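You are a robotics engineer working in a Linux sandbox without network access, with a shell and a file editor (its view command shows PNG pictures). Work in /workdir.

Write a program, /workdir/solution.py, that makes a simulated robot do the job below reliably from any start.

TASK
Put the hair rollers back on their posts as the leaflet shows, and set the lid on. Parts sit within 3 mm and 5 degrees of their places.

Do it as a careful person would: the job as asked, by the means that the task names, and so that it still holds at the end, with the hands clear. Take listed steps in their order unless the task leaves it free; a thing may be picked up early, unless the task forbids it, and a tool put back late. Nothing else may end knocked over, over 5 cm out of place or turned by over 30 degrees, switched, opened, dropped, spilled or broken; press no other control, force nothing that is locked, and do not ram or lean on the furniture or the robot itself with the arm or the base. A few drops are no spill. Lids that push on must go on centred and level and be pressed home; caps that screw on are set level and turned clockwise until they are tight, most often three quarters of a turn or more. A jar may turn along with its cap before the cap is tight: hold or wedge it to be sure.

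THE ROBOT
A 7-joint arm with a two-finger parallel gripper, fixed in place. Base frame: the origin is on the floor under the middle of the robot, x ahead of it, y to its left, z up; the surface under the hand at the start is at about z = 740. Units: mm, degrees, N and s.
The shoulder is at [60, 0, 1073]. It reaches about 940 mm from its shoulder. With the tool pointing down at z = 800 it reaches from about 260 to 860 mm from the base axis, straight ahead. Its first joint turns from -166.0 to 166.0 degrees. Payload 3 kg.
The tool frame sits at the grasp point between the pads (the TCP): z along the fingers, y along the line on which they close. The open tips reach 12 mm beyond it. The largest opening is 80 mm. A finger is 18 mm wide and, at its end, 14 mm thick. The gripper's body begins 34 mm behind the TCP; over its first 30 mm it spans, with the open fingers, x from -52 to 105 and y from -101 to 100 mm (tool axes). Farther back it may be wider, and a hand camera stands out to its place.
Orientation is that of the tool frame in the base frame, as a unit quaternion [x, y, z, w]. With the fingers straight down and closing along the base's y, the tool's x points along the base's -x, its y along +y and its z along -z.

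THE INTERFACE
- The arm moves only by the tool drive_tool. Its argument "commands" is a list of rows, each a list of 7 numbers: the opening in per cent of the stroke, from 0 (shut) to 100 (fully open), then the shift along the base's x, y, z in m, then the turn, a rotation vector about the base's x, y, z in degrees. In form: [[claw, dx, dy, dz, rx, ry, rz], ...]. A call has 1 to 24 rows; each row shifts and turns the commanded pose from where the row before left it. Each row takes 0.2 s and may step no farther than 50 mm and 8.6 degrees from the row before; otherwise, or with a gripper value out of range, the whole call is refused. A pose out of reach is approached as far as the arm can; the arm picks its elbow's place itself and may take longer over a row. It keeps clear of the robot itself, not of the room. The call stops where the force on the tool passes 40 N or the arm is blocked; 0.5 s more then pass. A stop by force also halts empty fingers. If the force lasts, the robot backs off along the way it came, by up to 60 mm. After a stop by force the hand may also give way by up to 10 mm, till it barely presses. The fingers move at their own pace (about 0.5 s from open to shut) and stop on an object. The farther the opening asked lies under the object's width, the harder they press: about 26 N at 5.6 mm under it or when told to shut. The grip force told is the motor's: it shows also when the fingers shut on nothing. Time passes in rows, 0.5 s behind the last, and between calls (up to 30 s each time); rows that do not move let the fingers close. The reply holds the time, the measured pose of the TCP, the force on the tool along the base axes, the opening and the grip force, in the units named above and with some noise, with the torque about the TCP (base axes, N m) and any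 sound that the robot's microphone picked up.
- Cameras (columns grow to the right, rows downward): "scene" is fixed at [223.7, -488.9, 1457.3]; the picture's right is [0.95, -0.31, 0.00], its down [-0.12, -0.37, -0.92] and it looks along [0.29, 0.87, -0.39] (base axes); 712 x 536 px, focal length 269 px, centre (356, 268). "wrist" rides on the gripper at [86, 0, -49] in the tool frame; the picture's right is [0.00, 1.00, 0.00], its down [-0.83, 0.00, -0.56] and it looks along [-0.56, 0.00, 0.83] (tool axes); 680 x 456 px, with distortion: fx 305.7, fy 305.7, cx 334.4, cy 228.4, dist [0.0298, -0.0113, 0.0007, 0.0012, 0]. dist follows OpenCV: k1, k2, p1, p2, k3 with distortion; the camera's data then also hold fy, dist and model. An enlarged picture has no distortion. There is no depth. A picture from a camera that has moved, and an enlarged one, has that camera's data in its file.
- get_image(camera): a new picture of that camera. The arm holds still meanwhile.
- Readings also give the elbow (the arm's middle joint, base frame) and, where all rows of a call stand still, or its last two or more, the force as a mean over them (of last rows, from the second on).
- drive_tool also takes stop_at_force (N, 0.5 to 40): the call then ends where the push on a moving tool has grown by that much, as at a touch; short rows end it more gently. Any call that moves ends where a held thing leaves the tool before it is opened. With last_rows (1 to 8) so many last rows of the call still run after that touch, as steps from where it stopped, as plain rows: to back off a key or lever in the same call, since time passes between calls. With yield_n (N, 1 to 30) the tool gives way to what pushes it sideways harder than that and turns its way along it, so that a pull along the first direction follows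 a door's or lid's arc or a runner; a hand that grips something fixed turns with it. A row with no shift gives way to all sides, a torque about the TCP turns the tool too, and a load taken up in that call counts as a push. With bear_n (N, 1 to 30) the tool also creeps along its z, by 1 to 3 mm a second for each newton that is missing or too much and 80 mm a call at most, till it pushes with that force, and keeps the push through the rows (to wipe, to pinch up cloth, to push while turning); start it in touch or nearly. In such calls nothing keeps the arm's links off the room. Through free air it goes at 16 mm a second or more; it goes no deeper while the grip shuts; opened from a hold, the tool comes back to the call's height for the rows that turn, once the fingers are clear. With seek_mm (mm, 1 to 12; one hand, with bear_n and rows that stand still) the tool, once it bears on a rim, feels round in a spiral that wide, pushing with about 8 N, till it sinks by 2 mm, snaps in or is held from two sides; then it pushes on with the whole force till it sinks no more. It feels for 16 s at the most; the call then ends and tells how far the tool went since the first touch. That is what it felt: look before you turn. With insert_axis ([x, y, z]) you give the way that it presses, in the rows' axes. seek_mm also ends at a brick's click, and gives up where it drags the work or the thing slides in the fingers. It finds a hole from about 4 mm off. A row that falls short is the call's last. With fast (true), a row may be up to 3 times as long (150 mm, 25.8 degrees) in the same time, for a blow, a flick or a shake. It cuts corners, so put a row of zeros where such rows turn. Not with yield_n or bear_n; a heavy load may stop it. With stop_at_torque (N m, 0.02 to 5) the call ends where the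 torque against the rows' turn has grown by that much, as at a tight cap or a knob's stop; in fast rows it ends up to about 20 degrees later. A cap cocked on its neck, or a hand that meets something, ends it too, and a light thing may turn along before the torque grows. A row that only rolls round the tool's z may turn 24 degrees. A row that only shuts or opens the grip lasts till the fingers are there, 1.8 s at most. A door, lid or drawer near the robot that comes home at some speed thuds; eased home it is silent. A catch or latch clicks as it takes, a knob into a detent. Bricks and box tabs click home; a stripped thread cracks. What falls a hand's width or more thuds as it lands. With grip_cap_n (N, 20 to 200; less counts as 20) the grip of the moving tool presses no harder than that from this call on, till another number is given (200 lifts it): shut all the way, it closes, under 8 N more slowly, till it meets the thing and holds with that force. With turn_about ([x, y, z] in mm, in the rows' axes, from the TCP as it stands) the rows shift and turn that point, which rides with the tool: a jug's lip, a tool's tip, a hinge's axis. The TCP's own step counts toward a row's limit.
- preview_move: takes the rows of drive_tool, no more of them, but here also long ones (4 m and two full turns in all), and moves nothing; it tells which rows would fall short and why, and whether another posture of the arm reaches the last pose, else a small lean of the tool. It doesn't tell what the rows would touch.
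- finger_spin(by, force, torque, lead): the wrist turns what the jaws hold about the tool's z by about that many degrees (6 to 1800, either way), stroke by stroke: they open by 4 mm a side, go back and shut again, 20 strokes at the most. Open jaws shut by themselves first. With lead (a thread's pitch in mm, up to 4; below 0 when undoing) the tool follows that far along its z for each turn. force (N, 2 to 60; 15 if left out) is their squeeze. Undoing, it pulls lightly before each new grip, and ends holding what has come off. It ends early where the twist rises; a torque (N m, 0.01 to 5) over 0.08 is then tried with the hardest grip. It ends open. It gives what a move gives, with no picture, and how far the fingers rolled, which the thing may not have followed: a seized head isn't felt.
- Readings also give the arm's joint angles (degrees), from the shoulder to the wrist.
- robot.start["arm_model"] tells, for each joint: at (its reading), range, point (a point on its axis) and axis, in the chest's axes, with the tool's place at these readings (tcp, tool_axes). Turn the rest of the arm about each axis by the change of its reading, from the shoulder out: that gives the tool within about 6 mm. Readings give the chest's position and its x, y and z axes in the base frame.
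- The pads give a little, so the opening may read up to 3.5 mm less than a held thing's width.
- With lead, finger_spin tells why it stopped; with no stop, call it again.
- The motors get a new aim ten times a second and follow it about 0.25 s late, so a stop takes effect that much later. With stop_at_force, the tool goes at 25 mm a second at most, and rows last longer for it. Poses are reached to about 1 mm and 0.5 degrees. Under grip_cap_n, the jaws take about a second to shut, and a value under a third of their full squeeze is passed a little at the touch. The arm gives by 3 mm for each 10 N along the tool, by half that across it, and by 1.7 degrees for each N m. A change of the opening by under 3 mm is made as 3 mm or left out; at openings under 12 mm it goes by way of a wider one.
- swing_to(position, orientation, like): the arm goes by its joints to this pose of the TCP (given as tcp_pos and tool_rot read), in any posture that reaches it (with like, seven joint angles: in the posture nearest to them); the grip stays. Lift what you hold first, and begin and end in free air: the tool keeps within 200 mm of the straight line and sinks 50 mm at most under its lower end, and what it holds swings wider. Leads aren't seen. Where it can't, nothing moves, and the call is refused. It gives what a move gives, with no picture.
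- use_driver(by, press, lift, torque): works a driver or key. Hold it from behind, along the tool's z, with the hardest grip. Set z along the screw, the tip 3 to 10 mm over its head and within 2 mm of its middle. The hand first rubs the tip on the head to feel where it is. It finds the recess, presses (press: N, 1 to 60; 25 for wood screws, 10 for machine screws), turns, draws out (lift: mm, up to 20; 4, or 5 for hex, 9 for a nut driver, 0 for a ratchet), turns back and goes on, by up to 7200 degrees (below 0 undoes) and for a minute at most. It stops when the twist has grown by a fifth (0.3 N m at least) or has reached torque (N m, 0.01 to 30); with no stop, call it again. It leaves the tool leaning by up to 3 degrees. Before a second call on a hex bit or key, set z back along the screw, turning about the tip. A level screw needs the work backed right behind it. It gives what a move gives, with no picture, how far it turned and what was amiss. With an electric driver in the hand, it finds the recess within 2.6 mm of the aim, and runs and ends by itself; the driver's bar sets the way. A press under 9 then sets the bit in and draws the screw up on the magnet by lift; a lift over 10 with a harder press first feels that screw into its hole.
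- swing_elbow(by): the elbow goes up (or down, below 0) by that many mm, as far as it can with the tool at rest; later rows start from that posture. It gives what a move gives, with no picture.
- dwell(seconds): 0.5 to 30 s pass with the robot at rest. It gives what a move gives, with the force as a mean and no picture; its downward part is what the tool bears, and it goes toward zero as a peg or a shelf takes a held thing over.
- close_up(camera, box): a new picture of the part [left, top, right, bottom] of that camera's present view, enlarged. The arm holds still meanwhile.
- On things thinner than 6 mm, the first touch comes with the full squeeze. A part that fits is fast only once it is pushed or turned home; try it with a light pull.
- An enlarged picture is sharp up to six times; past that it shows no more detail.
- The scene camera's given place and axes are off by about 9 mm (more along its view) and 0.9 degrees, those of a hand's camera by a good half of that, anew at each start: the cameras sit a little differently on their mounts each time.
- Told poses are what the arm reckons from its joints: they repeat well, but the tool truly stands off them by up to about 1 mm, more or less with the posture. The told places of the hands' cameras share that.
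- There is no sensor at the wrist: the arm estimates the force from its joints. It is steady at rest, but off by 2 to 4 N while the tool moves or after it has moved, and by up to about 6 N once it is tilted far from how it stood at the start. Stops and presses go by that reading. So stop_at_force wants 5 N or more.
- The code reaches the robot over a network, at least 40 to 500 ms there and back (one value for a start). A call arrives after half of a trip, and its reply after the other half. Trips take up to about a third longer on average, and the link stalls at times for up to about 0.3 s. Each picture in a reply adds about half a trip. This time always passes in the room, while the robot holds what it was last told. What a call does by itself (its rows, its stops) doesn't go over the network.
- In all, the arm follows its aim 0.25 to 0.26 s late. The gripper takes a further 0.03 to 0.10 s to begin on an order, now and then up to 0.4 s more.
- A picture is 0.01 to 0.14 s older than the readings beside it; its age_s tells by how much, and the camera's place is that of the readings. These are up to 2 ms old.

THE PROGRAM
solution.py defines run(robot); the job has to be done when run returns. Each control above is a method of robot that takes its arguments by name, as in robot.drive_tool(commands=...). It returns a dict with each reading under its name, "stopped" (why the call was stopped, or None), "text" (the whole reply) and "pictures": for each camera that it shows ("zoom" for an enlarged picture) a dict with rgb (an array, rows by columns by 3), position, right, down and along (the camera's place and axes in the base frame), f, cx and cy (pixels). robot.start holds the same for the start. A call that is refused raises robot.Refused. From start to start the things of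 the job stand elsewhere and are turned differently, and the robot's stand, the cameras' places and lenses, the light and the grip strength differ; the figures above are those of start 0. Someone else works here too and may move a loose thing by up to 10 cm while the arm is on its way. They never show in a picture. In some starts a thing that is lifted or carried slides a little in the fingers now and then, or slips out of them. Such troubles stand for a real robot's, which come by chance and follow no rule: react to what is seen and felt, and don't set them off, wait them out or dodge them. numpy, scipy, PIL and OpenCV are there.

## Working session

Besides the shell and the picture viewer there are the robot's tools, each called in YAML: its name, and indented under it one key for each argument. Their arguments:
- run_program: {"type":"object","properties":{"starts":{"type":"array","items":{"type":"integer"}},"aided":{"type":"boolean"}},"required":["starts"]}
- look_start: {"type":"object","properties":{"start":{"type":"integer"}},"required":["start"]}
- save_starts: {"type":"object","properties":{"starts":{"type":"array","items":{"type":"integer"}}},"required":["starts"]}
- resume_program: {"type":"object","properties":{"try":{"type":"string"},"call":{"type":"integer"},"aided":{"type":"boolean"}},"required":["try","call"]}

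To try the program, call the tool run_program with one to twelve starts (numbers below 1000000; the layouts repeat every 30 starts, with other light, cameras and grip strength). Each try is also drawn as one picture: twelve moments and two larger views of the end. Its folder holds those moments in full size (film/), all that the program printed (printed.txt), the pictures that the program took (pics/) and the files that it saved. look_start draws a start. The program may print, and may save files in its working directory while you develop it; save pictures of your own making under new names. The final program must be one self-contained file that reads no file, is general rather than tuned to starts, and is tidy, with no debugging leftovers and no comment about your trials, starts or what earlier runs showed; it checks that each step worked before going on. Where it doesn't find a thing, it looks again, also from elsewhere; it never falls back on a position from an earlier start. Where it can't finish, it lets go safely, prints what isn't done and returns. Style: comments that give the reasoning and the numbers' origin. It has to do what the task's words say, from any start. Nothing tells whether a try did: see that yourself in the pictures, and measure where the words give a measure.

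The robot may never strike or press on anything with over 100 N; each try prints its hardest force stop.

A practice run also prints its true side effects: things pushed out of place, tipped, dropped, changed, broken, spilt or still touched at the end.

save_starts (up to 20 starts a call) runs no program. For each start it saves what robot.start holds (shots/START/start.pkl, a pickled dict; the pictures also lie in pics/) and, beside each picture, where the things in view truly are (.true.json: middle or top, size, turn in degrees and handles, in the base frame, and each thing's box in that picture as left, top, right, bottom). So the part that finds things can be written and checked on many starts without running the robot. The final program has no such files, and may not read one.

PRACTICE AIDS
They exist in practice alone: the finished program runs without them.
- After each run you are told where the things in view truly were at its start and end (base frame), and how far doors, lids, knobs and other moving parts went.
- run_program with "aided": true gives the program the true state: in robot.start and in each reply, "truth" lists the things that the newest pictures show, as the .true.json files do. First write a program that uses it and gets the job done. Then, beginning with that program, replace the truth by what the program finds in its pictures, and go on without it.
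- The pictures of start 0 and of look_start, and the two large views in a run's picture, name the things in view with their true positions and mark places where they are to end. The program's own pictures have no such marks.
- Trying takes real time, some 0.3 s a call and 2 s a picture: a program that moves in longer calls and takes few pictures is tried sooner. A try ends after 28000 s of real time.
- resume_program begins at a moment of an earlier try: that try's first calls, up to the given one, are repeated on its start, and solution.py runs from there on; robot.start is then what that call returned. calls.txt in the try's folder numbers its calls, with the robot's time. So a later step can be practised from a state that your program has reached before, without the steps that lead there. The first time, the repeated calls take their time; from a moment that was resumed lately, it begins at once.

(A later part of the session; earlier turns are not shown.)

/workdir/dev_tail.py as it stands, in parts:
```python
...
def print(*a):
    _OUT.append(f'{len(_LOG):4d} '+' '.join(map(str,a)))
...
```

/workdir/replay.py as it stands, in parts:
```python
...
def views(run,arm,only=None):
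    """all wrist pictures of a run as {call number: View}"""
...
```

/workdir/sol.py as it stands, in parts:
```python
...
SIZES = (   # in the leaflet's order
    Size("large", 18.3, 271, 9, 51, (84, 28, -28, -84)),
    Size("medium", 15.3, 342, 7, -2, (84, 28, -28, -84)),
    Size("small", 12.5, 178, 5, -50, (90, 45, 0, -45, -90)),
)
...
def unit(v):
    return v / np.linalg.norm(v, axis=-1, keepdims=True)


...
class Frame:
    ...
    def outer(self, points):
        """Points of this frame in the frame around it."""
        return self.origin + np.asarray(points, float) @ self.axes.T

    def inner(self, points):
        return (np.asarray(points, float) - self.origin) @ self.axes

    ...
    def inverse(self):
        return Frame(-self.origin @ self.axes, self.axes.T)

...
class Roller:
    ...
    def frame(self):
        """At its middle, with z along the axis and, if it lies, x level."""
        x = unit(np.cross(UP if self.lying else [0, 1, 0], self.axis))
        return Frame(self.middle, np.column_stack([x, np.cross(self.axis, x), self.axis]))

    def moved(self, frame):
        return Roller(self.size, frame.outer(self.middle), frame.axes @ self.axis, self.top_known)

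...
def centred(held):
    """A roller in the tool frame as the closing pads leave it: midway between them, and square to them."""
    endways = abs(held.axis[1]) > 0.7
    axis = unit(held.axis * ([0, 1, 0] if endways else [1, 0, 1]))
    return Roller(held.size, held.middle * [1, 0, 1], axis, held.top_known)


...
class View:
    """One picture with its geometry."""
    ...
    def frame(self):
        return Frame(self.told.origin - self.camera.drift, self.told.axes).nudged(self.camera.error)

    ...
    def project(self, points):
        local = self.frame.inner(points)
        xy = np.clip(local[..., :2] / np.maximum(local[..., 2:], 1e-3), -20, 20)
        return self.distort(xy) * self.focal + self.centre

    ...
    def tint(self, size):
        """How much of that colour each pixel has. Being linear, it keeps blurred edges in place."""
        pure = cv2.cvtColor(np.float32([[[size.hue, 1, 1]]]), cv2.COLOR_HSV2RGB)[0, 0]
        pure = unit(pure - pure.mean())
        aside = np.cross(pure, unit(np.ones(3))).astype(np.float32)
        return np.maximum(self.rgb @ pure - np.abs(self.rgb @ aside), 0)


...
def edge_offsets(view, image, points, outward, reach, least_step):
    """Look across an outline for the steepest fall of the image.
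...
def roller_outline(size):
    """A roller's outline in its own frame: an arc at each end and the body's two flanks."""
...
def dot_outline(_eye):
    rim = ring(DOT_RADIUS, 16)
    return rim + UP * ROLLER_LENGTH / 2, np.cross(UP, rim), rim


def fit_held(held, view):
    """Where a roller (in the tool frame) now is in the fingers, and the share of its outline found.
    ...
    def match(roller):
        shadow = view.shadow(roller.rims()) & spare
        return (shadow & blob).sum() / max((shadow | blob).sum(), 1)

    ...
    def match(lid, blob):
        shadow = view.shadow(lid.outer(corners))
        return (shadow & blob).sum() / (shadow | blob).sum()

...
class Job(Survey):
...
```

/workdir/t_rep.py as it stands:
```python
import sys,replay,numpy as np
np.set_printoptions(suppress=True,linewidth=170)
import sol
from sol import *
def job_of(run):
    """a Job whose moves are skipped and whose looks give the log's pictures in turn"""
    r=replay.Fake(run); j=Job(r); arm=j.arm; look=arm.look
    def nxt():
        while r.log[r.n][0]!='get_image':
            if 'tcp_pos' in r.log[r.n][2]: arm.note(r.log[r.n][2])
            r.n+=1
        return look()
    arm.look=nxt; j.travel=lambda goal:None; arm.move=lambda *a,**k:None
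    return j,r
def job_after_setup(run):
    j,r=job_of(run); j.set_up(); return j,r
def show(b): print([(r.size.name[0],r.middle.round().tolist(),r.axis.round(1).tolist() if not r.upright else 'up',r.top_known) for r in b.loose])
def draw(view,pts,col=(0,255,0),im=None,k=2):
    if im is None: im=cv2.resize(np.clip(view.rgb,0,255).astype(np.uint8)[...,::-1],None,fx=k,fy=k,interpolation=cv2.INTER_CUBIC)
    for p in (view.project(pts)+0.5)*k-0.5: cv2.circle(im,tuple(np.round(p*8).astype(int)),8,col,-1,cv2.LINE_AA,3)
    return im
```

run_program:
  starts: [30,38,41,45,47,48,50,59]

```text
start 30: the program ran to its end; ended at 370 s after 143 calls; force stops 0; side effects: none; picture: runs/019_start30/film.png
truly, at the start (base frame, mm): large hair roller middle [431.0, 187.0, 771.0], turned 70.0 degrees; large hair roller middle [421.0, 106.0, 771.0], turned 81.0 degrees; large hair roller middle [783.0, 251.0, 771.0], turned 91.0 degrees; large hair roller middle [919.0, 133.0, 771.0], turned 117.0 degrees; medium hair roller middle [527.0, 161.0, 771.0], turned 72.0 degrees; medium hair roller middle [697.0, -3.0, 771.0], turned 77.0 degrees; medium hair roller middle [785.0, 188.0, 771.0], turned 118.0 degrees; medium hair roller middle [846.0, 86.0, 755.0], turned 80.0 degrees; small hair roller middle [510.0, 76.0, 771.0], turned 99.0 degrees; small hair roller middle [664.0, 161.0, 771.0], turned 93.0 degrees; small hair roller middle [559.0, 87.0, 771.0], turned 99.0 degrees; small hair roller middle [674.0, 109.0, 771.0], turned 59.0 degrees; small hair roller middle [732.0, 81.0, 752.0], turned -18.0 degrees; clear lid middle [536.0, 593.0, 789.0], turned 6.0 degrees; white pump middle [618.0, -80.0, 812.0], turned 90.0 degrees; screw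 collar middle [524.0, -70.0, 748.0], turned 90.0 degrees
truly, at the end (base frame, mm): large hair roller middle [686.0, 358.0, 812.0], turned 84.0 degrees; large hair roller middle [686.0, 414.0, 812.0], turned 104.0 degrees; large hair roller middle [686.0, 303.0, 812.0], turned 106.0 degrees; large hair roller middle [919.0, 133.0, 771.0], turned 117.0 degrees; medium hair roller middle [527.0, 161.0, 771.0], turned 72.0 degrees; medium hair roller middle [697.0, -3.0, 771.0], turned 77.0 degrees; medium hair roller middle [785.0, 188.0, 771.0], turned 118.0 degrees; medium hair roller middle [846.0, 86.0, 755.0], turned 80.0 degrees; small hair roller middle [510.0, 76.0, 771.0], turned 99.0 degrees; small hair roller middle [664.0, 161.0, 771.0], turned 93.0 degrees; small hair roller middle [559.0, 87.0, 771.0], turned 99.0 degrees; small hair roller middle [674.0, 109.0, 771.0], turned 59.0 degrees; small hair roller middle [732.0, 81.0, 752.0], turned -18.0 degrees; clear lid middle [536.0, 593.0, 789.0], turned 6.0 degrees; roller heater middle [635.0, 330.0, 784.0], turned -90.0 degrees; screw collar middle [524.0, -70.0, 748.0], turned 90.0 degrees
353 s;   58 Setback: the hand can't get at a roller |   71 Setback: the hand can't get at a roller |   85 Setback: the hand can't get at a roller |   99 Setback: the hand can't get at a roller |  113 Setback: the hand can't get at a roller |  127 Setback: the hand can't get at a roller |  141 Setback: the hand can't get at a roller |  143 Not done: 10 of the rollers are not on their posts. |  143 Not done: the lid is not on.

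start 38: the program ran to its end; ended at 1082 s after 525 calls; force stops 1, the hardest at 40 N; side effects: none; picture: runs/019_start38/film.png
truly, at the start (base frame, mm): large hair roller middle [438.0, 293.0, 771.0], turned 106.0 degrees; large hair roller middle [523.0, 83.0, 771.0], turned 83.0 degrees; large hair roller middle [654.0, 263.0, 771.0], turned 88.0 degrees; large hair roller middle [880.0, 217.0, 771.0], turned 73.0 degrees; medium hair roller middle [508.0, 264.0, 771.0], turned 106.0 degrees; medium hair roller middle [600.0, 183.0, 771.0], turned 87.0 degrees; medium hair roller middle [820.0, 228.0, 771.0], turned 78.0 degrees; medium hair roller middle [884.0, 140.0, 755.0], turned 95.0 degrees; small hair roller middle [360.0, 259.0, 771.0], turned 68.0 degrees; small hair roller middle [579.0, 244.0, 771.0], turned -107.0 degrees; small hair roller middle [645.0, 123.0, 771.0], turned 115.0 degrees; small hair roller middle [576.0, 136.0, 771.0], turned 76.0 degrees; small hair roller middle [728.0, 197.0, 752.0], turned -13.0 degrees; clear lid middle [644.0, 688.0, 789.0], turned -3.0 degrees; white pump middle [618.0, 20.0, 812.0], turned 90.0 degrees; screw collar middle [524.0, 30.0, 748.0], turned 90.0 degrees
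truly, at the end (base frame, mm): large hair roller middle [685.0, 514.0, 812.0], turned 137.0 degrees; large hair roller middle [685.0, 458.0, 812.0], turned 119.0 degrees; large hair roller middle [685.0, 401.0, 812.0], turned 65.0 degrees; large hair roller middle [685.0, 345.0, 812.0], turned 103.0 degrees; medium hair roller middle [632.0, 345.0, 812.0], turned -15.0 degrees; medium hair roller middle [631.0, 514.0, 812.0], turned 117.0 degrees; medium hair roller middle [632.0, 458.0, 812.0], turned 103.0 degrees; medium hair roller middle [633.0, 402.0, 812.0], turned 174.0 degrees; small hair roller middle [584.0, 474.0, 812.0], turned 144.0 degrees; small hair roller middle [584.0, 520.0, 812.0], turned -88.0 degrees; small hair roller middle [584.0, 385.0, 812.0], turned -147.0 degrees; small hair roller middle [584.0, 430.0, 812.0], turned -179.0 degrees; small hair roller middle [584.0, 340.0, 812.0], turned -171.0 degrees; clear lid middle [472.0, 677.0, 789.0], turned -3.0 degrees; roller heater middle [634.0, 429.0, 784.0], turned -90.0 degrees; screw collar middle [524.0, 30.0, 748.0], turned 90.0 degrees
935 s;   78 Setback: the arm did not get where it was sent (stopped in row 6: |  245 Setback: the roller does not go down on its post |  444 Setback: the lid's handle does not fit the pictures |  458 Setback: the lid's handle does not fit the pictures |  484 Setback: the lid's handle does not fit the pictures |  499 Setback: the lid is not to be seen |  524 Setback: the lid's handle does not fit the pictures |  525 Not done: the lid is not on.

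start 41: the program ran to its end; ended at 17 s after 10 calls; force stops 0; side effects: none; picture: runs/019_start41/film.png
truly, at the start (base frame, mm): large hair roller middle [549.0, 199.0, 771.0], turned 103.0 degrees; large hair roller middle [518.0, 73.0, 771.0], turned 59.0 degrees; large hair roller middle [769.0, 296.0, 771.0], turned 92.0 degrees; large hair roller middle [871.0, 172.0, 771.0], turned 69.0 degrees; medium hair roller middle [661.0, 207.0, 771.0], turned 73.0 degrees; medium hair roller middle [801.0, 122.0, 771.0], turned 93.0 degrees; medium hair roller middle [787.0, 189.0, 771.0], turned 61.0 degrees; medium hair roller middle [706.0, 38.0, 755.0], turned 94.0 degrees; small hair roller middle [428.0, 238.0, 771.0], turned 80.0 degrees; small hair roller middle [608.0, 195.0, 771.0], turned 85.0 degrees; small hair roller middle [582.0, 79.0, 771.0], turned 62.0 degrees; small hair roller middle [693.0, 96.0, 771.0], turned 88.0 degrees; small hair roller middle [719.0, 174.0, 752.0], turned -11.0 degrees; clear lid middle [640.0, 639.0, 789.0], turned -3.0 degrees; roller heater middle [635.0, 380.0, 784.0], turned -90.0 degrees
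truly, at the end (base frame, mm): large hair roller middle [518.0, 73.0, 771.0], turned 59.0 degrees; large hair roller middle [871.0, 172.0, 771.0], turned 69.0 degrees; medium hair roller middle [801.0, 122.0, 771.0], turned 93.0 degrees; medium hair roller middle [787.0, 189.0, 771.0], turned 61.0 degrees; medium hair roller middle [706.0, 38.0, 755.0], turned 94.0 degrees; small hair roller middle [428.0, 238.0, 771.0], turned 80.0 degrees; small hair roller middle [582.0, 79.0, 771.0], turned 62.0 degrees; pump spout middle [528.0, -232.0, 751.0], turned -15.0 degrees; pump spout middle [534.0, -315.0, 751.0], turned 10.0 degrees; screw collar middle [524.0, -152.0, 748.0], turned 90.0 degrees; red square bottle middle [535.0, -475.0, 792.0], turned -87.0 degrees; screw collar middle [524.0, -86.0, 748.0], turned 90.0 degrees; white pump middle [618.0, -30.0, 812.0], turned 90.0 degrees; bottle caddy middle [640.0, -290.0, 757.0], turned -90.0 degrees; cream name plate middle [618.0, -102.0, 764.0], turned -90.0 degrees; screw collar middle [524.0, -20.0, 748.0], turned 90.0 degrees
12 s;   10 Setback: the heater is not to be seen |   10 Not done: 13 of the rollers are not on their posts. |   10 Not done: the lid is not on.

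start 45: the program ran to its end; ended at 843 s after 397 calls; force stops 0; side effects: none; picture: runs/019_start45/film.png
truly, at the start (base frame, mm): large hair roller middle [436.0, 323.0, 771.0], turned 73.0 degrees; large hair roller middle [416.0, 229.0, 771.0], turned 102.0 degrees; large hair roller middle [674.0, 292.0, 771.0], turned 88.0 degrees; large hair roller middle [783.0, 360.0, 771.0], turned 106.0 degrees; medium hair roller middle [509.0, 294.0, 771.0], turned 83.0 degrees; medium hair roller middle [587.0, 248.0, 771.0], turned 93.0 degrees; medium hair roller middle [774.0, 431.0, 771.0], turned 107.0 degrees; medium hair roller middle [751.0, 172.0, 755.0], turned 61.0 degrees; small hair roller middle [542.0, 231.0, 771.0], turned 83.0 degrees; small hair roller middle [493.0, 350.0, 771.0], turned 61.0 degrees; small hair roller middle [601.0, 199.0, 771.0], turned 68.0 degrees; small hair roller middle [782.0, 237.0, 771.0], turned 88.0 degrees; small hair roller middle [729.0, 268.0, 752.0], turned 1.0 degrees; clear lid middle [573.0, 741.0, 789.0], turned 3.0 degrees; screw collar middle [524.0, 80.0, 748.0], turned 90.0 degrees; white pump middle [618.0, 70.0, 812.0], turned 90.0 degrees
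truly, at the end (base frame, mm): large hair roller middle [686.0, 395.0, 812.0], turned 81.0 degrees; large hair roller middle [686.0, 452.0, 812.0], turned 117.0 degrees; large hair roller middle [686.0, 508.0, 812.0], turned 104.0 degrees; large hair roller middle [686.0, 564.0, 812.0], turned 145.0 degrees; medium hair roller middle [633.0, 563.0, 812.0], turned 73.0 degrees; medium hair roller middle [633.0, 507.0, 812.0], turned 72.0 degrees; medium hair roller middle [633.0, 452.0, 812.0], turned -125.0 degrees; medium hair roller middle [633.0, 395.0, 812.0], turned 166.0 degrees; small hair roller middle [585.0, 569.0, 812.0], turned 99.0 degrees; small hair roller middle [585.0, 389.0, 812.0], turned 45.0 degrees; small hair roller middle [585.0, 479.0, 812.0], turned 126.0 degrees; small hair roller middle [584.0, 524.0, 812.0], turned -168.0 degrees; small hair roller middle [585.0, 434.0, 812.0], turned -171.0 degrees; clear lid middle [634.0, 480.0, 823.0], turned 90.0 degrees; roller heater middle [634.0, 479.0, 784.0], turned -90.0 degrees; screw collar middle [524.0, 80.0, 748.0], turned 90.0 degrees
757 s;  175 Setback: the arm did not get where it was sent (stopped in row 4: |  397 Done: the rollers are on their posts and the lid is on.

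start 47: the program ran to its end; ended at 1111 s after 538 calls; force stops 0; side effects: none; picture: runs/019_start47/film.png
truly, at the start (base frame, mm): large hair roller middle [227.0, 457.0, 771.0], turned -154.0 degrees; large hair roller middle [365.0, 441.0, 771.0], turned -145.0 degrees; large hair roller middle [253.0, 666.0, 771.0], turned 168.0 degrees; large hair roller middle [323.0, 781.0, 771.0], turned -158.0 degrees; medium hair roller middle [250.0, 548.0, 771.0], turned -148.0 degrees; medium hair roller middle [427.0, 654.0, 771.0], turned -172.0 degrees; medium hair roller middle [156.0, 799.0, 771.0], turned -163.0 degrees; medium hair roller middle [403.0, 761.0, 755.0], turned -173.0 degrees; small hair roller middle [328.0, 573.0, 771.0], turned 142.0 degrees; small hair roller middle [135.0, 478.0, 771.0], turned 170.0 degrees; small hair roller middle [400.0, 502.0, 771.0], turned 168.0 degrees; small hair roller middle [317.0, 665.0, 771.0], turned -145.0 degrees; small hair roller middle [290.0, 721.0, 752.0], turned 81.0 degrees; clear lid middle [-185.0, 633.0, 789.0], turned 80.0 degrees; roller heater middle [70.0, 635.0, 784.0], turned 0.0 degrees; white pump middle [480.0, 618.0, 812.0], turned 180.0 degrees
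truly, at the end (base frame, mm): large hair roller middle [-14.0, 686.0, 812.0], turned -132.0 degrees; large hair roller middle [43.0, 686.0, 812.0], turned -63.0 degrees; large hair roller middle [98.0, 685.0, 812.0], turned 109.0 degrees; large hair roller middle [153.0, 686.0, 812.0], turned 173.0 degrees; medium hair roller middle [-14.0, 633.0, 812.0], turned -140.0 degrees; medium hair roller middle [98.0, 633.0, 812.0], turned -60.0 degrees; medium hair roller middle [42.0, 632.0, 812.0], turned -156.0 degrees; medium hair roller middle [154.0, 633.0, 812.0], turned -136.0 degrees; small hair roller middle [25.0, 584.0, 812.0], turned -160.0 degrees; small hair roller middle [-19.0, 585.0, 812.0], turned 177.0 degrees; small hair roller middle [400.0, 502.0, 771.0], turned 168.0 degrees; small hair roller middle [-19.0, 415.0, 771.0], turned -141.0 degrees; small hair roller middle [290.0, 721.0, 752.0], turned 81.0 degrees; clear lid middle [-185.0, 633.0, 789.0], turned 80.0 degrees; roller heater middle [70.0, 635.0, 784.0], turned 0.0 degrees; screw collar middle [470.0, 524.0, 748.0], turned 180.0 degrees
1115 s;   50 Setback: the fingers closed to 0.0 mm, on a part that is 37 mm wi |  222 Setback: the roller does not go down on its post |  284 Setback: the roller does not go down on its post |  346 Setback: the roller does not go down on its post |  408 Setback: the roller does not go down on its post |  472 Setback: the roller does not go down on its post |  534 Setback: the roller does not go down on its post |  538 Not done: 4 of the rollers are not on their posts. |  538 Not done: the lid is not on.

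start 48: the program ran to its end; ended at 901 s after 426 calls; force stops 0; side effects: none; picture: runs/019_start48/film.png
truly, at the start (base frame, mm): large hair roller middle [412.0, 202.0, 771.0], turned 103.0 degrees; large hair roller middle [431.0, 93.0, 771.0], turned 69.0 degrees; large hair roller middle [671.0, 140.0, 771.0], turned 85.0 degrees; large hair roller middle [789.0, 86.0, 771.0], turned 110.0 degrees; medium hair roller middle [606.0, 62.0, 771.0], turned 105.0 degrees; medium hair roller middle [679.0, -15.0, 771.0], turned 58.0 degrees; medium hair roller middle [778.0, 217.0, 771.0], turned -90.0 degrees; medium hair roller middle [878.0, 109.0, 755.0], turned 64.0 degrees; small hair roller middle [519.0, 51.0, 771.0], turned 121.0 degrees; small hair roller middle [474.0, 175.0, 771.0], turned 99.0 degrees; small hair roller middle [623.0, -22.0, 771.0], turned 82.0 degrees; small hair roller middle [669.0, 86.0, 771.0], turned 91.0 degrees; small hair roller middle [732.0, 133.0, 752.0], turned 10.0 degrees; clear lid middle [578.0, 590.0, 789.0], turned 9.0 degrees; white pump middle [618.0, -80.0, 812.0], turned 90.0 degrees; screw collar middle [524.0, -70.0, 748.0], turned 90.0 degrees
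truly, at the end (base frame, mm): large hair roller middle [685.0, 412.0, 812.0], turned 109.0 degrees; large hair roller middle [684.0, 300.0, 812.0], turned 108.0 degrees; large hair roller middle [683.0, 243.0, 812.0], turned 92.0 degrees; large hair roller middle [684.0, 355.0, 812.0], turned 148.0 degrees; medium hair roller middle [632.0, 412.0, 812.0], turned 135.0 degrees; medium hair roller middle [631.0, 300.0, 812.0], turned 179.0 degrees; medium hair roller middle [631.0, 356.0, 812.0], turned -69.0 degrees; medium hair roller middle [630.0, 244.0, 812.0], turned 137.0 degrees; small hair roller middle [583.0, 328.0, 812.0], turned -159.0 degrees; small hair roller middle [584.0, 419.0, 812.0], turned 109.0 degrees; small hair roller middle [583.0, 284.0, 812.0], turned -156.0 degrees; small hair roller middle [584.0, 373.0, 812.0], turned -165.0 degrees; small hair roller middle [582.0, 239.0, 812.0], turned 95.0 degrees; clear lid middle [633.0, 327.0, 823.0], turned 89.0 degrees; roller heater middle [633.0, 328.0, 784.0], turned -91.0 degrees; screw collar middle [524.0, -70.0, 748.0], turned 90.0 degrees
865 s;   51 Setback: the fingers closed to 0.0 mm, on a part that is 37 mm wi |  298 Setback: the roller does not go down on its post |  346 Setback: the roller does not go down on its post |  426 Done: the rollers are on their posts and the lid is on.

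start 50: the program ran to its end; ended at 837 s after 384 calls; force stops 0; side effects: none; picture: runs/019_start50/film.png
truly, at the start (base frame, mm): large hair roller middle [414.0, 267.0, 771.0], turned 105.0 degrees; large hair roller middle [498.0, 25.0, 771.0], turned 57.0 degrees; large hair roller middle [659.0, 161.0, 771.0], turned 97.0 degrees; large hair roller middle [908.0, 131.0, 771.0], turned 57.0 degrees; medium hair roller middle [502.0, 185.0, 771.0], turned 112.0 degrees; medium hair roller middle [697.0, 15.0, 771.0], turned 61.0 degrees; medium hair roller middle [801.0, 153.0, 771.0], turned -13.0 degrees; medium hair roller middle [792.0, 45.0, 755.0], turned 124.0 degrees; small hair roller middle [457.0, 101.0, 771.0], turned -111.0 degrees; small hair roller middle [606.0, 167.0, 771.0], turned 71.0 degrees; small hair roller middle [607.0, 89.0, 771.0], turned 87.0 degrees; small hair roller middle [638.0, 42.0, 771.0], turned 63.0 degrees; small hair roller middle [718.0, 126.0, 752.0], turned -20.0 degrees; clear lid middle [656.0, 603.0, 789.0], turned -1.0 degrees; white pump middle [618.0, -80.0, 812.0], turned 90.0 degrees; white pump middle [680.0, -80.0, 812.0], turned 90.0 degrees
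truly, at the end (base frame, mm): large hair roller middle [686.0, 414.0, 812.0], turned 98.0 degrees; large hair roller middle [686.0, 358.0, 812.0], turned 72.0 degrees; large hair roller middle [686.0, 303.0, 812.0], turned -166.0 degrees; large hair roller middle [686.0, 246.0, 812.0], turned -135.0 degrees; medium hair roller middle [633.0, 414.0, 812.0], turned 127.0 degrees; medium hair roller middle [633.0, 302.0, 812.0], turned 160.0 degrees; medium hair roller middle [633.0, 358.0, 812.0], turned 9.0 degrees; medium hair roller middle [633.0, 246.0, 812.0], turned 173.0 degrees; small hair roller middle [585.0, 419.0, 812.0], turned -89.0 degrees; small hair roller middle [585.0, 284.0, 812.0], turned 56.0 degrees; small hair roller middle [585.0, 374.0, 812.0], turned -169.0 degrees; small hair roller middle [585.0, 330.0, 812.0], turned 116.0 degrees; small hair roller middle [585.0, 239.0, 812.0], turned -76.0 degrees; clear lid middle [636.0, 331.0, 823.0], turned -90.0 degrees; roller heater middle [635.0, 330.0, 784.0], turned -90.0 degrees; screw collar middle [524.0, -70.0, 748.0], turned 90.0 degrees
773 s;   92 Setback: the roller does not go down on its post |  240 Setback: the roller does not go down on its post |  384 Done: the rollers are on their posts and the lid is on.

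start 59: the program ran to its end; ended at 945 s after 463 calls; force stops 0; side effects: none; picture: runs/019_start59/film.png
truly, at the start (base frame, mm): large hair roller middle [514.0, 163.0, 771.0], turned 120.0 degrees; large hair roller middle [453.0, 92.0, 771.0], turned 120.0 degrees; large hair roller middle [772.0, 242.0, 771.0], turned 74.0 degrees; large hair roller middle [836.0, 62.0, 771.0], turned 98.0 degrees; medium hair roller middle [650.0, 148.0, 771.0], turned 68.0 degrees; medium hair roller middle [672.0, -18.0, 771.0], turned 88.0 degrees; medium hair roller middle [778.0, 169.0, 771.0], turned 110.0 degrees; medium hair roller middle [743.0, -23.0, 755.0], turned 100.0 degrees; small hair roller middle [527.0, 50.0, 771.0], turned 134.0 degrees; small hair roller middle [572.0, 105.0, 771.0], turned 90.0 degrees; small hair roller middle [492.0, 1.0, 771.0], turned 85.0 degrees; small hair roller middle [615.0, 73.0, 771.0], turned 104.0 degrees; small hair roller middle [717.0, 106.0, 752.0], turned 12.0 degrees; clear lid middle [682.0, 567.0, 789.0], turned 0.0 degrees; roller heater middle [635.0, 330.0, 784.0], turned -90.0 degrees; white pump middle [618.0, -80.0, 812.0], turned 90.0 degrees
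truly, at the end (base frame, mm): large hair roller middle [684.0, 357.0, 812.0], turned 143.0 degrees; large hair roller middle [685.0, 413.0, 812.0], turned 144.0 degrees; large hair roller middle [685.0, 245.0, 812.0], turned 97.0 degrees; large hair roller middle [685.0, 301.0, 812.0], turned 136.0 degrees; medium hair roller middle [632.0, 357.0, 812.0], turned 53.0 degrees; medium hair roller middle [632.0, 301.0, 812.0], turned -143.0 degrees; medium hair roller middle [632.0, 413.0, 812.0], turned 133.0 degrees; medium hair roller middle [632.0, 245.0, 812.0], turned -151.0 degrees; small hair roller middle [584.0, 330.0, 812.0], turned -137.0 degrees; small hair roller middle [584.0, 284.0, 812.0], turned 109.0 degrees; small hair roller middle [584.0, 374.0, 812.0], turned -162.0 degrees; small hair roller middle [584.0, 419.0, 812.0], turned 135.0 degrees; small hair roller middle [584.0, 240.0, 812.0], turned -171.0 degrees; clear lid middle [634.0, 328.0, 823.0], turned -90.0 degrees; roller heater middle [633.0, 329.0, 784.0], turned -90.0 degrees; screw collar middle [524.0, -70.0, 748.0], turned 90.0 degrees
941 s;  237 Setback: the roller does not go down on its post |  333 Setback: the roller does not go down on its post |  381 Setback: the roller does not go down on its post |  463 Done: the rollers are on their posts and the lid is on.
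```

```bash
cd /workdir; for s in 38 47 48 50 59; do echo == $s; grep -B13 -m1 "does not go down" runs/019_start$s/out.txt | grep -v refit | cut -c1-130; done; grep -h " mount" runs/019_*/out.txt | awk '{print $NF}' | sort -n | tr '\n' ' '
```

```text
== 38
 216   mount 7 [633. 346. 835.  37.  -0.  -0.] 2.0
 221  take small [579. 244. 771.] [0. 0. 1.] True [579. 244. 794.  23.   0.   0.] 1
 227   load 25.7 foot [ 0.3 -0.3  0.8] top [-3.7 -0.2  0.9] 0.9
 227   heater [-0.5 -0.6  0. ] 0.61
 229   mount 8 [582. 518. 836.  45.  -4.   0.] 20.5
 235   load 25.7 foot [0.1 0.2 0. ] top [-0.4  0.1  0.1] 0.89
 235   heater [-0.2 -0.3  0. ] 0.52
 237   mount 8 [582. 517. 836.  45.  -4.   0.] 18.5
 243   load 25.7 foot [0.1 0.1 0.1] top [-0.5  0.1  0.1] 0.88
 243   heater [-0.2 -0.1  0. ] 0.52
 245   mount 8 [582. 518. 836.  45.  -4.   0.] 21.5
 245 Setback: the roller does not go down on its post
== 47
 193   mount 8 [-20. 585. 836.  90.   0.   0.] 1.8
 198  take small [317. 665. 771.] [0. 0. 1.] True [317. 665. 794.  68.   0.   0.] 1
 204   load 25.3 foot [-0.2 -0.   1.9] top [-6.  -0.   2.2] 0.81
 204   heater [0.1 0.  0. ] 0.88
 206   mount 9 [ 21. 582. 837.  38.  -5.   0.] 29.5
 212   load 25.0 foot [-0.7 -0.1 -0.8] top [ 2.3 -0.1 -1. ] 0.88
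 212   heater [0.1 0.1 0. ] 0.49
 214   mount 9 [ 28. 580. 837. 127.  -5.   0.] 29.2
 220   load 25.0 foot [-0.7 -0.1 -0.8] top [ 2.2 -0.1 -1. ] 0.88
 220   heater [0.1 0.1 0. ] 0.53
 222   mount 9 [ 28. 580. 837. 128.  -5.   0.] 29.1
 222 Setback: the roller does not go down on its post
== 48
 269   down [770.  64. 793. -30. -48.   0.] 3.1 [775.9  60.4 771.2] [-0.  0.  1.]
 274  take small [774.  61. 771.] [0. 0. 1.] True [774.  61. 794.   7.   0.   0.] 1
 280   load 25.9 foot [ 0.1 -0.1  1.3] top [-4.6 -0.1  1.4] 0.9
 280   heater [ 0.3 -0.1 -0. ] 0.81
 282   mount 12 [582. 237. 837.  38.  -4.   0.] 20.4
 288   load 25.9 foot [0.1 0.1 0.1] top [-0.5  0.1  0.2] 0.86
 288   heater [ 0.1  0.3 -0. ] 0.73
 290   mount 12 [581. 237. 837.  44.  -4.   0.] 13.7
 296   load 25.9 foot [0.2 0.1 1.1] top [-1.5  0.   1.3] 0.82
 296   heater [ 0.3  0.2 -0. ] 0.74
 298   mount 12 [581. 237. 837.  44.  -4.   0.] 20.6
 298 Setback: the roller does not go down on its post
== 50
  60   mount 2 [686. 301. 835.  45.   0.  -0.] 1.8
  66  take large [908. 130. 770.] [0. 0. 1.] True [ 908.  130.  797. -120.   46.    0.] 28
  72   load 36.2 foot [ 4.7  0.  -1.4] top [ 3.9  0.  -2.2] 0.67
  72   heater [-0.3  0.  -0. ] 0.86
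  74   mount 3 [687. 245. 835. -52.  45.  -0.] 6.0
  81   load 36.2 foot [ 2.5  0.  -2.5] top [ 3.   0.1 -2. ] 0.67
  81   heater [-0.1  0.1 -0. ] 0.89
  83   mount 3 [687. 244. 831. -52.  45.   0.] 9.6
  90   load 36.2 foot [ 0.2  0.  -0.5] top [ 0.5  0.  -0.3] 0.72
  90   heater [-0.3  0.1 -0. ] 0.92
  92   mount 3 [687. 244. 831. -52.  45.   0.] 9.8
  92 Setback: the roller does not go down on its post
== 59
 208   mount 10 [584. 327. 835.  97.  -3.   0.] 1.5
 213  take small [571. 106. 772.] [0. 0. 1.] True [571. 106. 795.  15.   0.   0.] 1
 219   load 24.8 foot [-0.5 -0.   1.4] top [-4.9 -0.   1.6] 0.9
 219   heater [-0.7  0.3 -0. ] 0.79
 221   mount 11 [580. 282. 837.  38.  -4.  -0.] 23.7
 227   load 24.8 foot [-1.3  0.   0.1] top [-0.  0. -0.] 0.88
 227   heater [-0.7  0.2 -0. ] 0.73
 229   mount 11 [580. 282. 837.  38.  -4.  -0.] 26.0
 235   load 24.8 foot [-0.8 -0.   0.1] top [-0.3 -0.   0. ] 0.88
 235   heater [-0.4 -0.  -0. ] 0.76
 237   mount 11 [580. 282. 837.  38.  -4.  -0.] 22.6
 237 Setback: the roller does not go down on its post
1.3 1.5 1.5 1.6 1.7 1.7 1.7 1.7 1.8 1.8 1.8 1.8 1.8 1.8 1.8 1.8 1.8 1.8 1.9 1.9 1.9 1.9 1.9 1.9 1.9 1.9 1.9 1.9 1.9 1.9 1.9 1.9 2.0 2.0 2.0 2.0 2.0 2.0 2.0 2.0 2.0 2.0 2.0 2.0 2.0 2.0 2.1 2.1 2.1 2.1 2.1 2.1 2.1 2.1 2.2 2.2 2.2 2.2 2.2 2.2 2.2 2.2 2.4 2.4 2.4 2.4 2.5 2.6 2.7 2.7 2.8 3.0 3.2 3.2 3.8 4.0 4.4 5.3 5.5 6.0 7.1 9.6 9.8 11.5 13.7 14.1 14.2 18.4 18.4 18.5 18.8 19.7 20.4 20.5 20.6 20.8 21.3 21.5 21.8 22.3 22.4 22.6 22.6 22.6 22.7 22.9 22.9 23.7 24.5 25.0 25.1 25.3 25.3 25.4 26.0 26.3 26.5 27.5 28.1 28.5 29.0 29.1 29.2 29.3 29.5 29.5 29.6 30.4 31.6 34.6 
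```

```bash
cd /workdir; cat > t_held.py <<'EOF'
from t_rep import *
import re,pickle,os,io,contextlib
Job.spot_lid=lambda s:None
def cases(run):
    """(call, prior held, view) for the first load check after each upright take"""
    with contextlib.redirect_stdout(io.StringIO()): j,r=job_after_setup(run)
    L=open(f'runs/{run}/out.txt').read().split('\n'); out=[]; held=None
    for l in L:
        m=re.match(r'\s*(\d+)  take (\w+) \[(.*?)\] \[(.*?)\] (\w+) \[(.*?)\]',l)
        if m:
            n=int(m[1]); size=[s for s in SIZES if s.name==m[2]][0]; ax=np.array(m[4].split(),float); mid=np.array(m[3].split(),float)
            k=next(k for k in range(n,n+8) if k>=len(r.log) or 'grip_cap_n' in r.log[k][1])
            if k>=len(r.log): break
            o=r.log[k][2]; T=Frame(np.array(o['tcp_pos']),Rotation.from_quat(o['tool_rot']).as_matrix())
            if ax[2]>.9: mid[2]=j.bench.table+31
            else: mid[2]=j.bench.table+size.radius
            held=centred(Roller(size,mid,unit(ax),m[5]=='True').moved(T.inverse()))
        m=re.match(r'\s*(\d+)   load',l)
        if m and held: out.append((int(m[1]),held,l)); held=None
    V=replay.views(run,j.arm,{n for n,_,_ in out})
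    return [(run,n,h,V[n],l) for n,h,l in out]
def crop(v,h,ims,k=4):
    R=h.moved(v.tool); f=R.frame(); P=roller_outline(h.size)(f.inner(v.frame.origin))[0]
    return draw(v,np.vstack([f.outer(P),f.outer(dot_outline(0)[0])]),*ims,k=k)
if __name__=='__main__':
    C=[]
    for run in sys.argv[1:]:
        for run,n,h,v,l in cases(run):
            C.append((run,n,h,dict(rgb=v.rgb/v.camera.gains,file=v.file),v.camera,v.told,v.tool,v.focal,v.centre,v.lens,l))
    for c in C: c[3].pop('rgb')
    pickle.dump(C,open('v/held.pkl','wb')); print(len(C))
EOF
cat > t_held2.py <<'EOF'
from t_held import *
def load():
    out=[]
    for run,n,h,f,cam,told,tool,focal,centre,lens,l in pickle.load(open('v/held.pkl','rb')):
        p=dict(rgb=cv2.imread(f['file'])[...,::-1],right=told.axes[:,0],down=told.axes[:,1],along=told.axes[:,2],position=told.origin,f=focal[0],fy=focal[1],cx=centre[0]+.5,cy=centre[1]+.5,dist=lens)
        out.append((run,n,h,p,cam,tool))
    return out
def show_cases(want,name='v/a.png'):
    ims=[]
    for run,n,h,p,cam,tool in load():
        if (int(run.split('start')[1]),n) in want:
            v=View(p,cam,tool); g,k=fit_held(h,v); print(run,n,(g.foot-h.foot).round(1),(g.top-h.top).round(1),round(k,2))
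            im=crop(v,h,[(0,255,0)]); im=crop(v,g,[(0,0,255),im]); c=(v.project(tool.outer(h.middle))*4).astype(int)
            ims.append(np.pad(im,((500,500),(0,0),(0,0)))[c[1]+130:c[1]+1000,c[0]-230:c[0]+230] )
    cv2.imwrite(name,np.hstack(ims))
if __name__=='__main__': show_cases({(47,204),(38,227),(50,72),(59,219)})
EOF
python3 t_held.py 019_start{30,38,45,47,48,50,59} && python3 t_held2.py
```

```text
115
019_start38 227 [ 0.3 -0.3  1. ] [-3.4 -0.3  1.1] 0.9
019_start47 204 [-0.6 -0.   2.1] [-6.5 -0.   2.4] 0.83
019_start50 72 [ 5.1  0.  -1.6] [ 4.4  0.  -2.3] 0.66
019_start59 219 [-0.2  0.   1.6] [-4.7 -0.   1.8] 0.9
```

View /workdir/v/a.png

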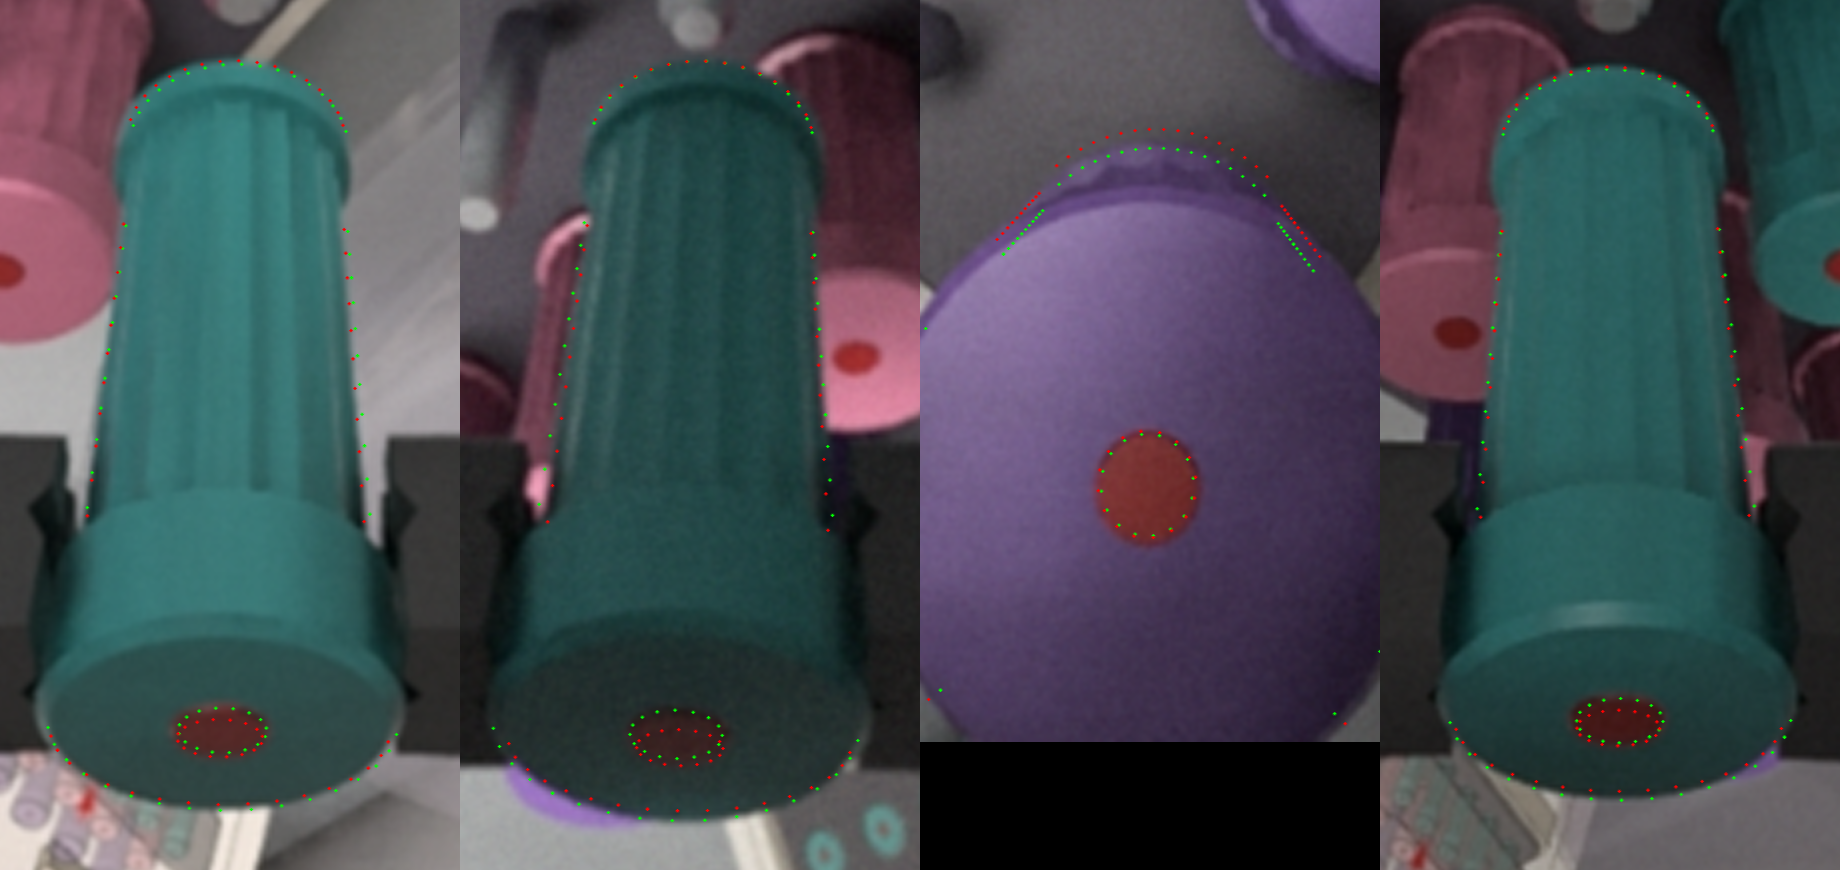

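```bash
cd /workdir; cat > t_held3.py <<'EOF'
from t_held2 import *
for run,n,h,p,cam,tool in load():
    v=View(p,cam,tool); R=h.moved(tool); f=R.frame(); eye=f.inner(v.frame.origin)
    P,T,S=roller_outline(h.size)(eye); out=unit(np.cross(P-eye,T)); out*=np.sign(np.sum(out*S,1,keepdims=True))
    off,ok=edge_offsets(v,v.tint(h.size),f.outer(P),out@f.axes.T,4,8); off[~ok]=np.nan
    m=lambda a:np.nanmedian(a) if np.isfinite(a).any() else np.nan
    foot,top,fl=m(off[5:12]),m(off[22:29]),(m(off[34:45])+m(off[45:56]))/2
    if not (abs(foot)<1 and abs(top)<1): print(run[9:],n,h.size.name[0],'pitch',round(np.degrees(np.arctan2(h.axis[0],-h.axis[2]))),'foot %.1f top %.1f flank %.1f'%(foot,top,fl))
    else: print('.',end='')
EOF
python3 t_held3.py 2>&1 | grep -v Warn
```

```text
30 27 l pitch 0 foot 0.2 top nan flank -0.2
30 40 l pitch 0 foot 0.5 top nan flank -0.0
30 53 l pitch 0 foot 0.9 top nan flank -0.0
...38 66 l pitch -20 foot 0.8 top -3.4 flank -0.1
.38 115 m pitch -10 foot 1.3 top -0.2 flank 0.2
38 129 m pitch -110 foot 0.4 top nan flank nan
38 144 m pitch -45 foot -3.3 top nan flank 0.1
38 159 m pitch 0 foot 1.3 top -0.3 flank 0.3
38 181 m pitch -80 foot -0.1 top nan flank 0.1
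38 199 m pitch -45 foot 0.2 top nan flank 0.0
...38 312 s pitch 0 foot 1.5 top -0.9 flank -0.1
..38 359 s pitch 90 foot nan top 0.0 flank -2.0
..45 27 l pitch -20 foot 0.3 top -3.4 flank -0.0
...........45 244 s pitch 0 foot 2.8 top -0.6 flank -0.1
45 257 s pitch 90 foot nan top 0.1 flank -1.4
..45 309 s pitch 180 foot -3.5 top nan flank nan
........47 133 m pitch -20 foot 0.7 top -3.6 flank 0.1
..47 177 m pitch 0 foot 1.2 top -0.2 flank 0.0
.......48 27 l pitch 0 foot 0.9 top nan flank -0.0
48 41 l pitch 0 foot 0.2 top nan flank -0.1
48 75 l pitch 0 foot 0.5 top nan flank -0.0
48 89 l pitch 0 foot 0.7 top nan flank -0.2
48 102 m pitch 0 foot 1.1 top -0.3 flank 0.2
...48 161 m pitch -45 foot -0.1 top nan flank 0.0
....48 232 s pitch -20 foot 0.3 top -1.9 flank -0.2
....50 27 l pitch 0 foot 0.7 top nan flank 0.0
50 44 l pitch 0 foot 0.1 top nan flank -0.1
50 58 l pitch 0 foot 0.2 top nan flank -0.2
50 72 l pitch 46 foot 0.7 top nan flank 1.5
50 125 l pitch 0 foot 0.8 top nan flank -0.1
50 138 m pitch 0 foot 0.7 top nan flank 0.0
.50 168 m pitch 0 foot 0.6 top nan flank 0.1
50 181 m pitch -90 foot -0.2 top nan flank 0.4
50 195 m pitch -45 foot 0.4 top nan flank 0.1
50 209 m pitch 0 foot 0.8 top nan flank 0.2
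50 222 s pitch 0 foot 0.3 top nan flank -0.3
.50 284 s pitch 0 foot 0.5 top nan flank -0.3
50 297 s pitch 0 foot 3.3 top nan flank -0.3
.50 324 s pitch -49 foot 0.2 top nan flank -0.2
50 341 s pitch 0 foot 0.3 top nan flank -0.3
............59 206 s pitch 0 foot 2.2 top -0.6 flank -0.2
..59 282 s pitch -90 foot -0.3 top nan flank -0.2
....
```

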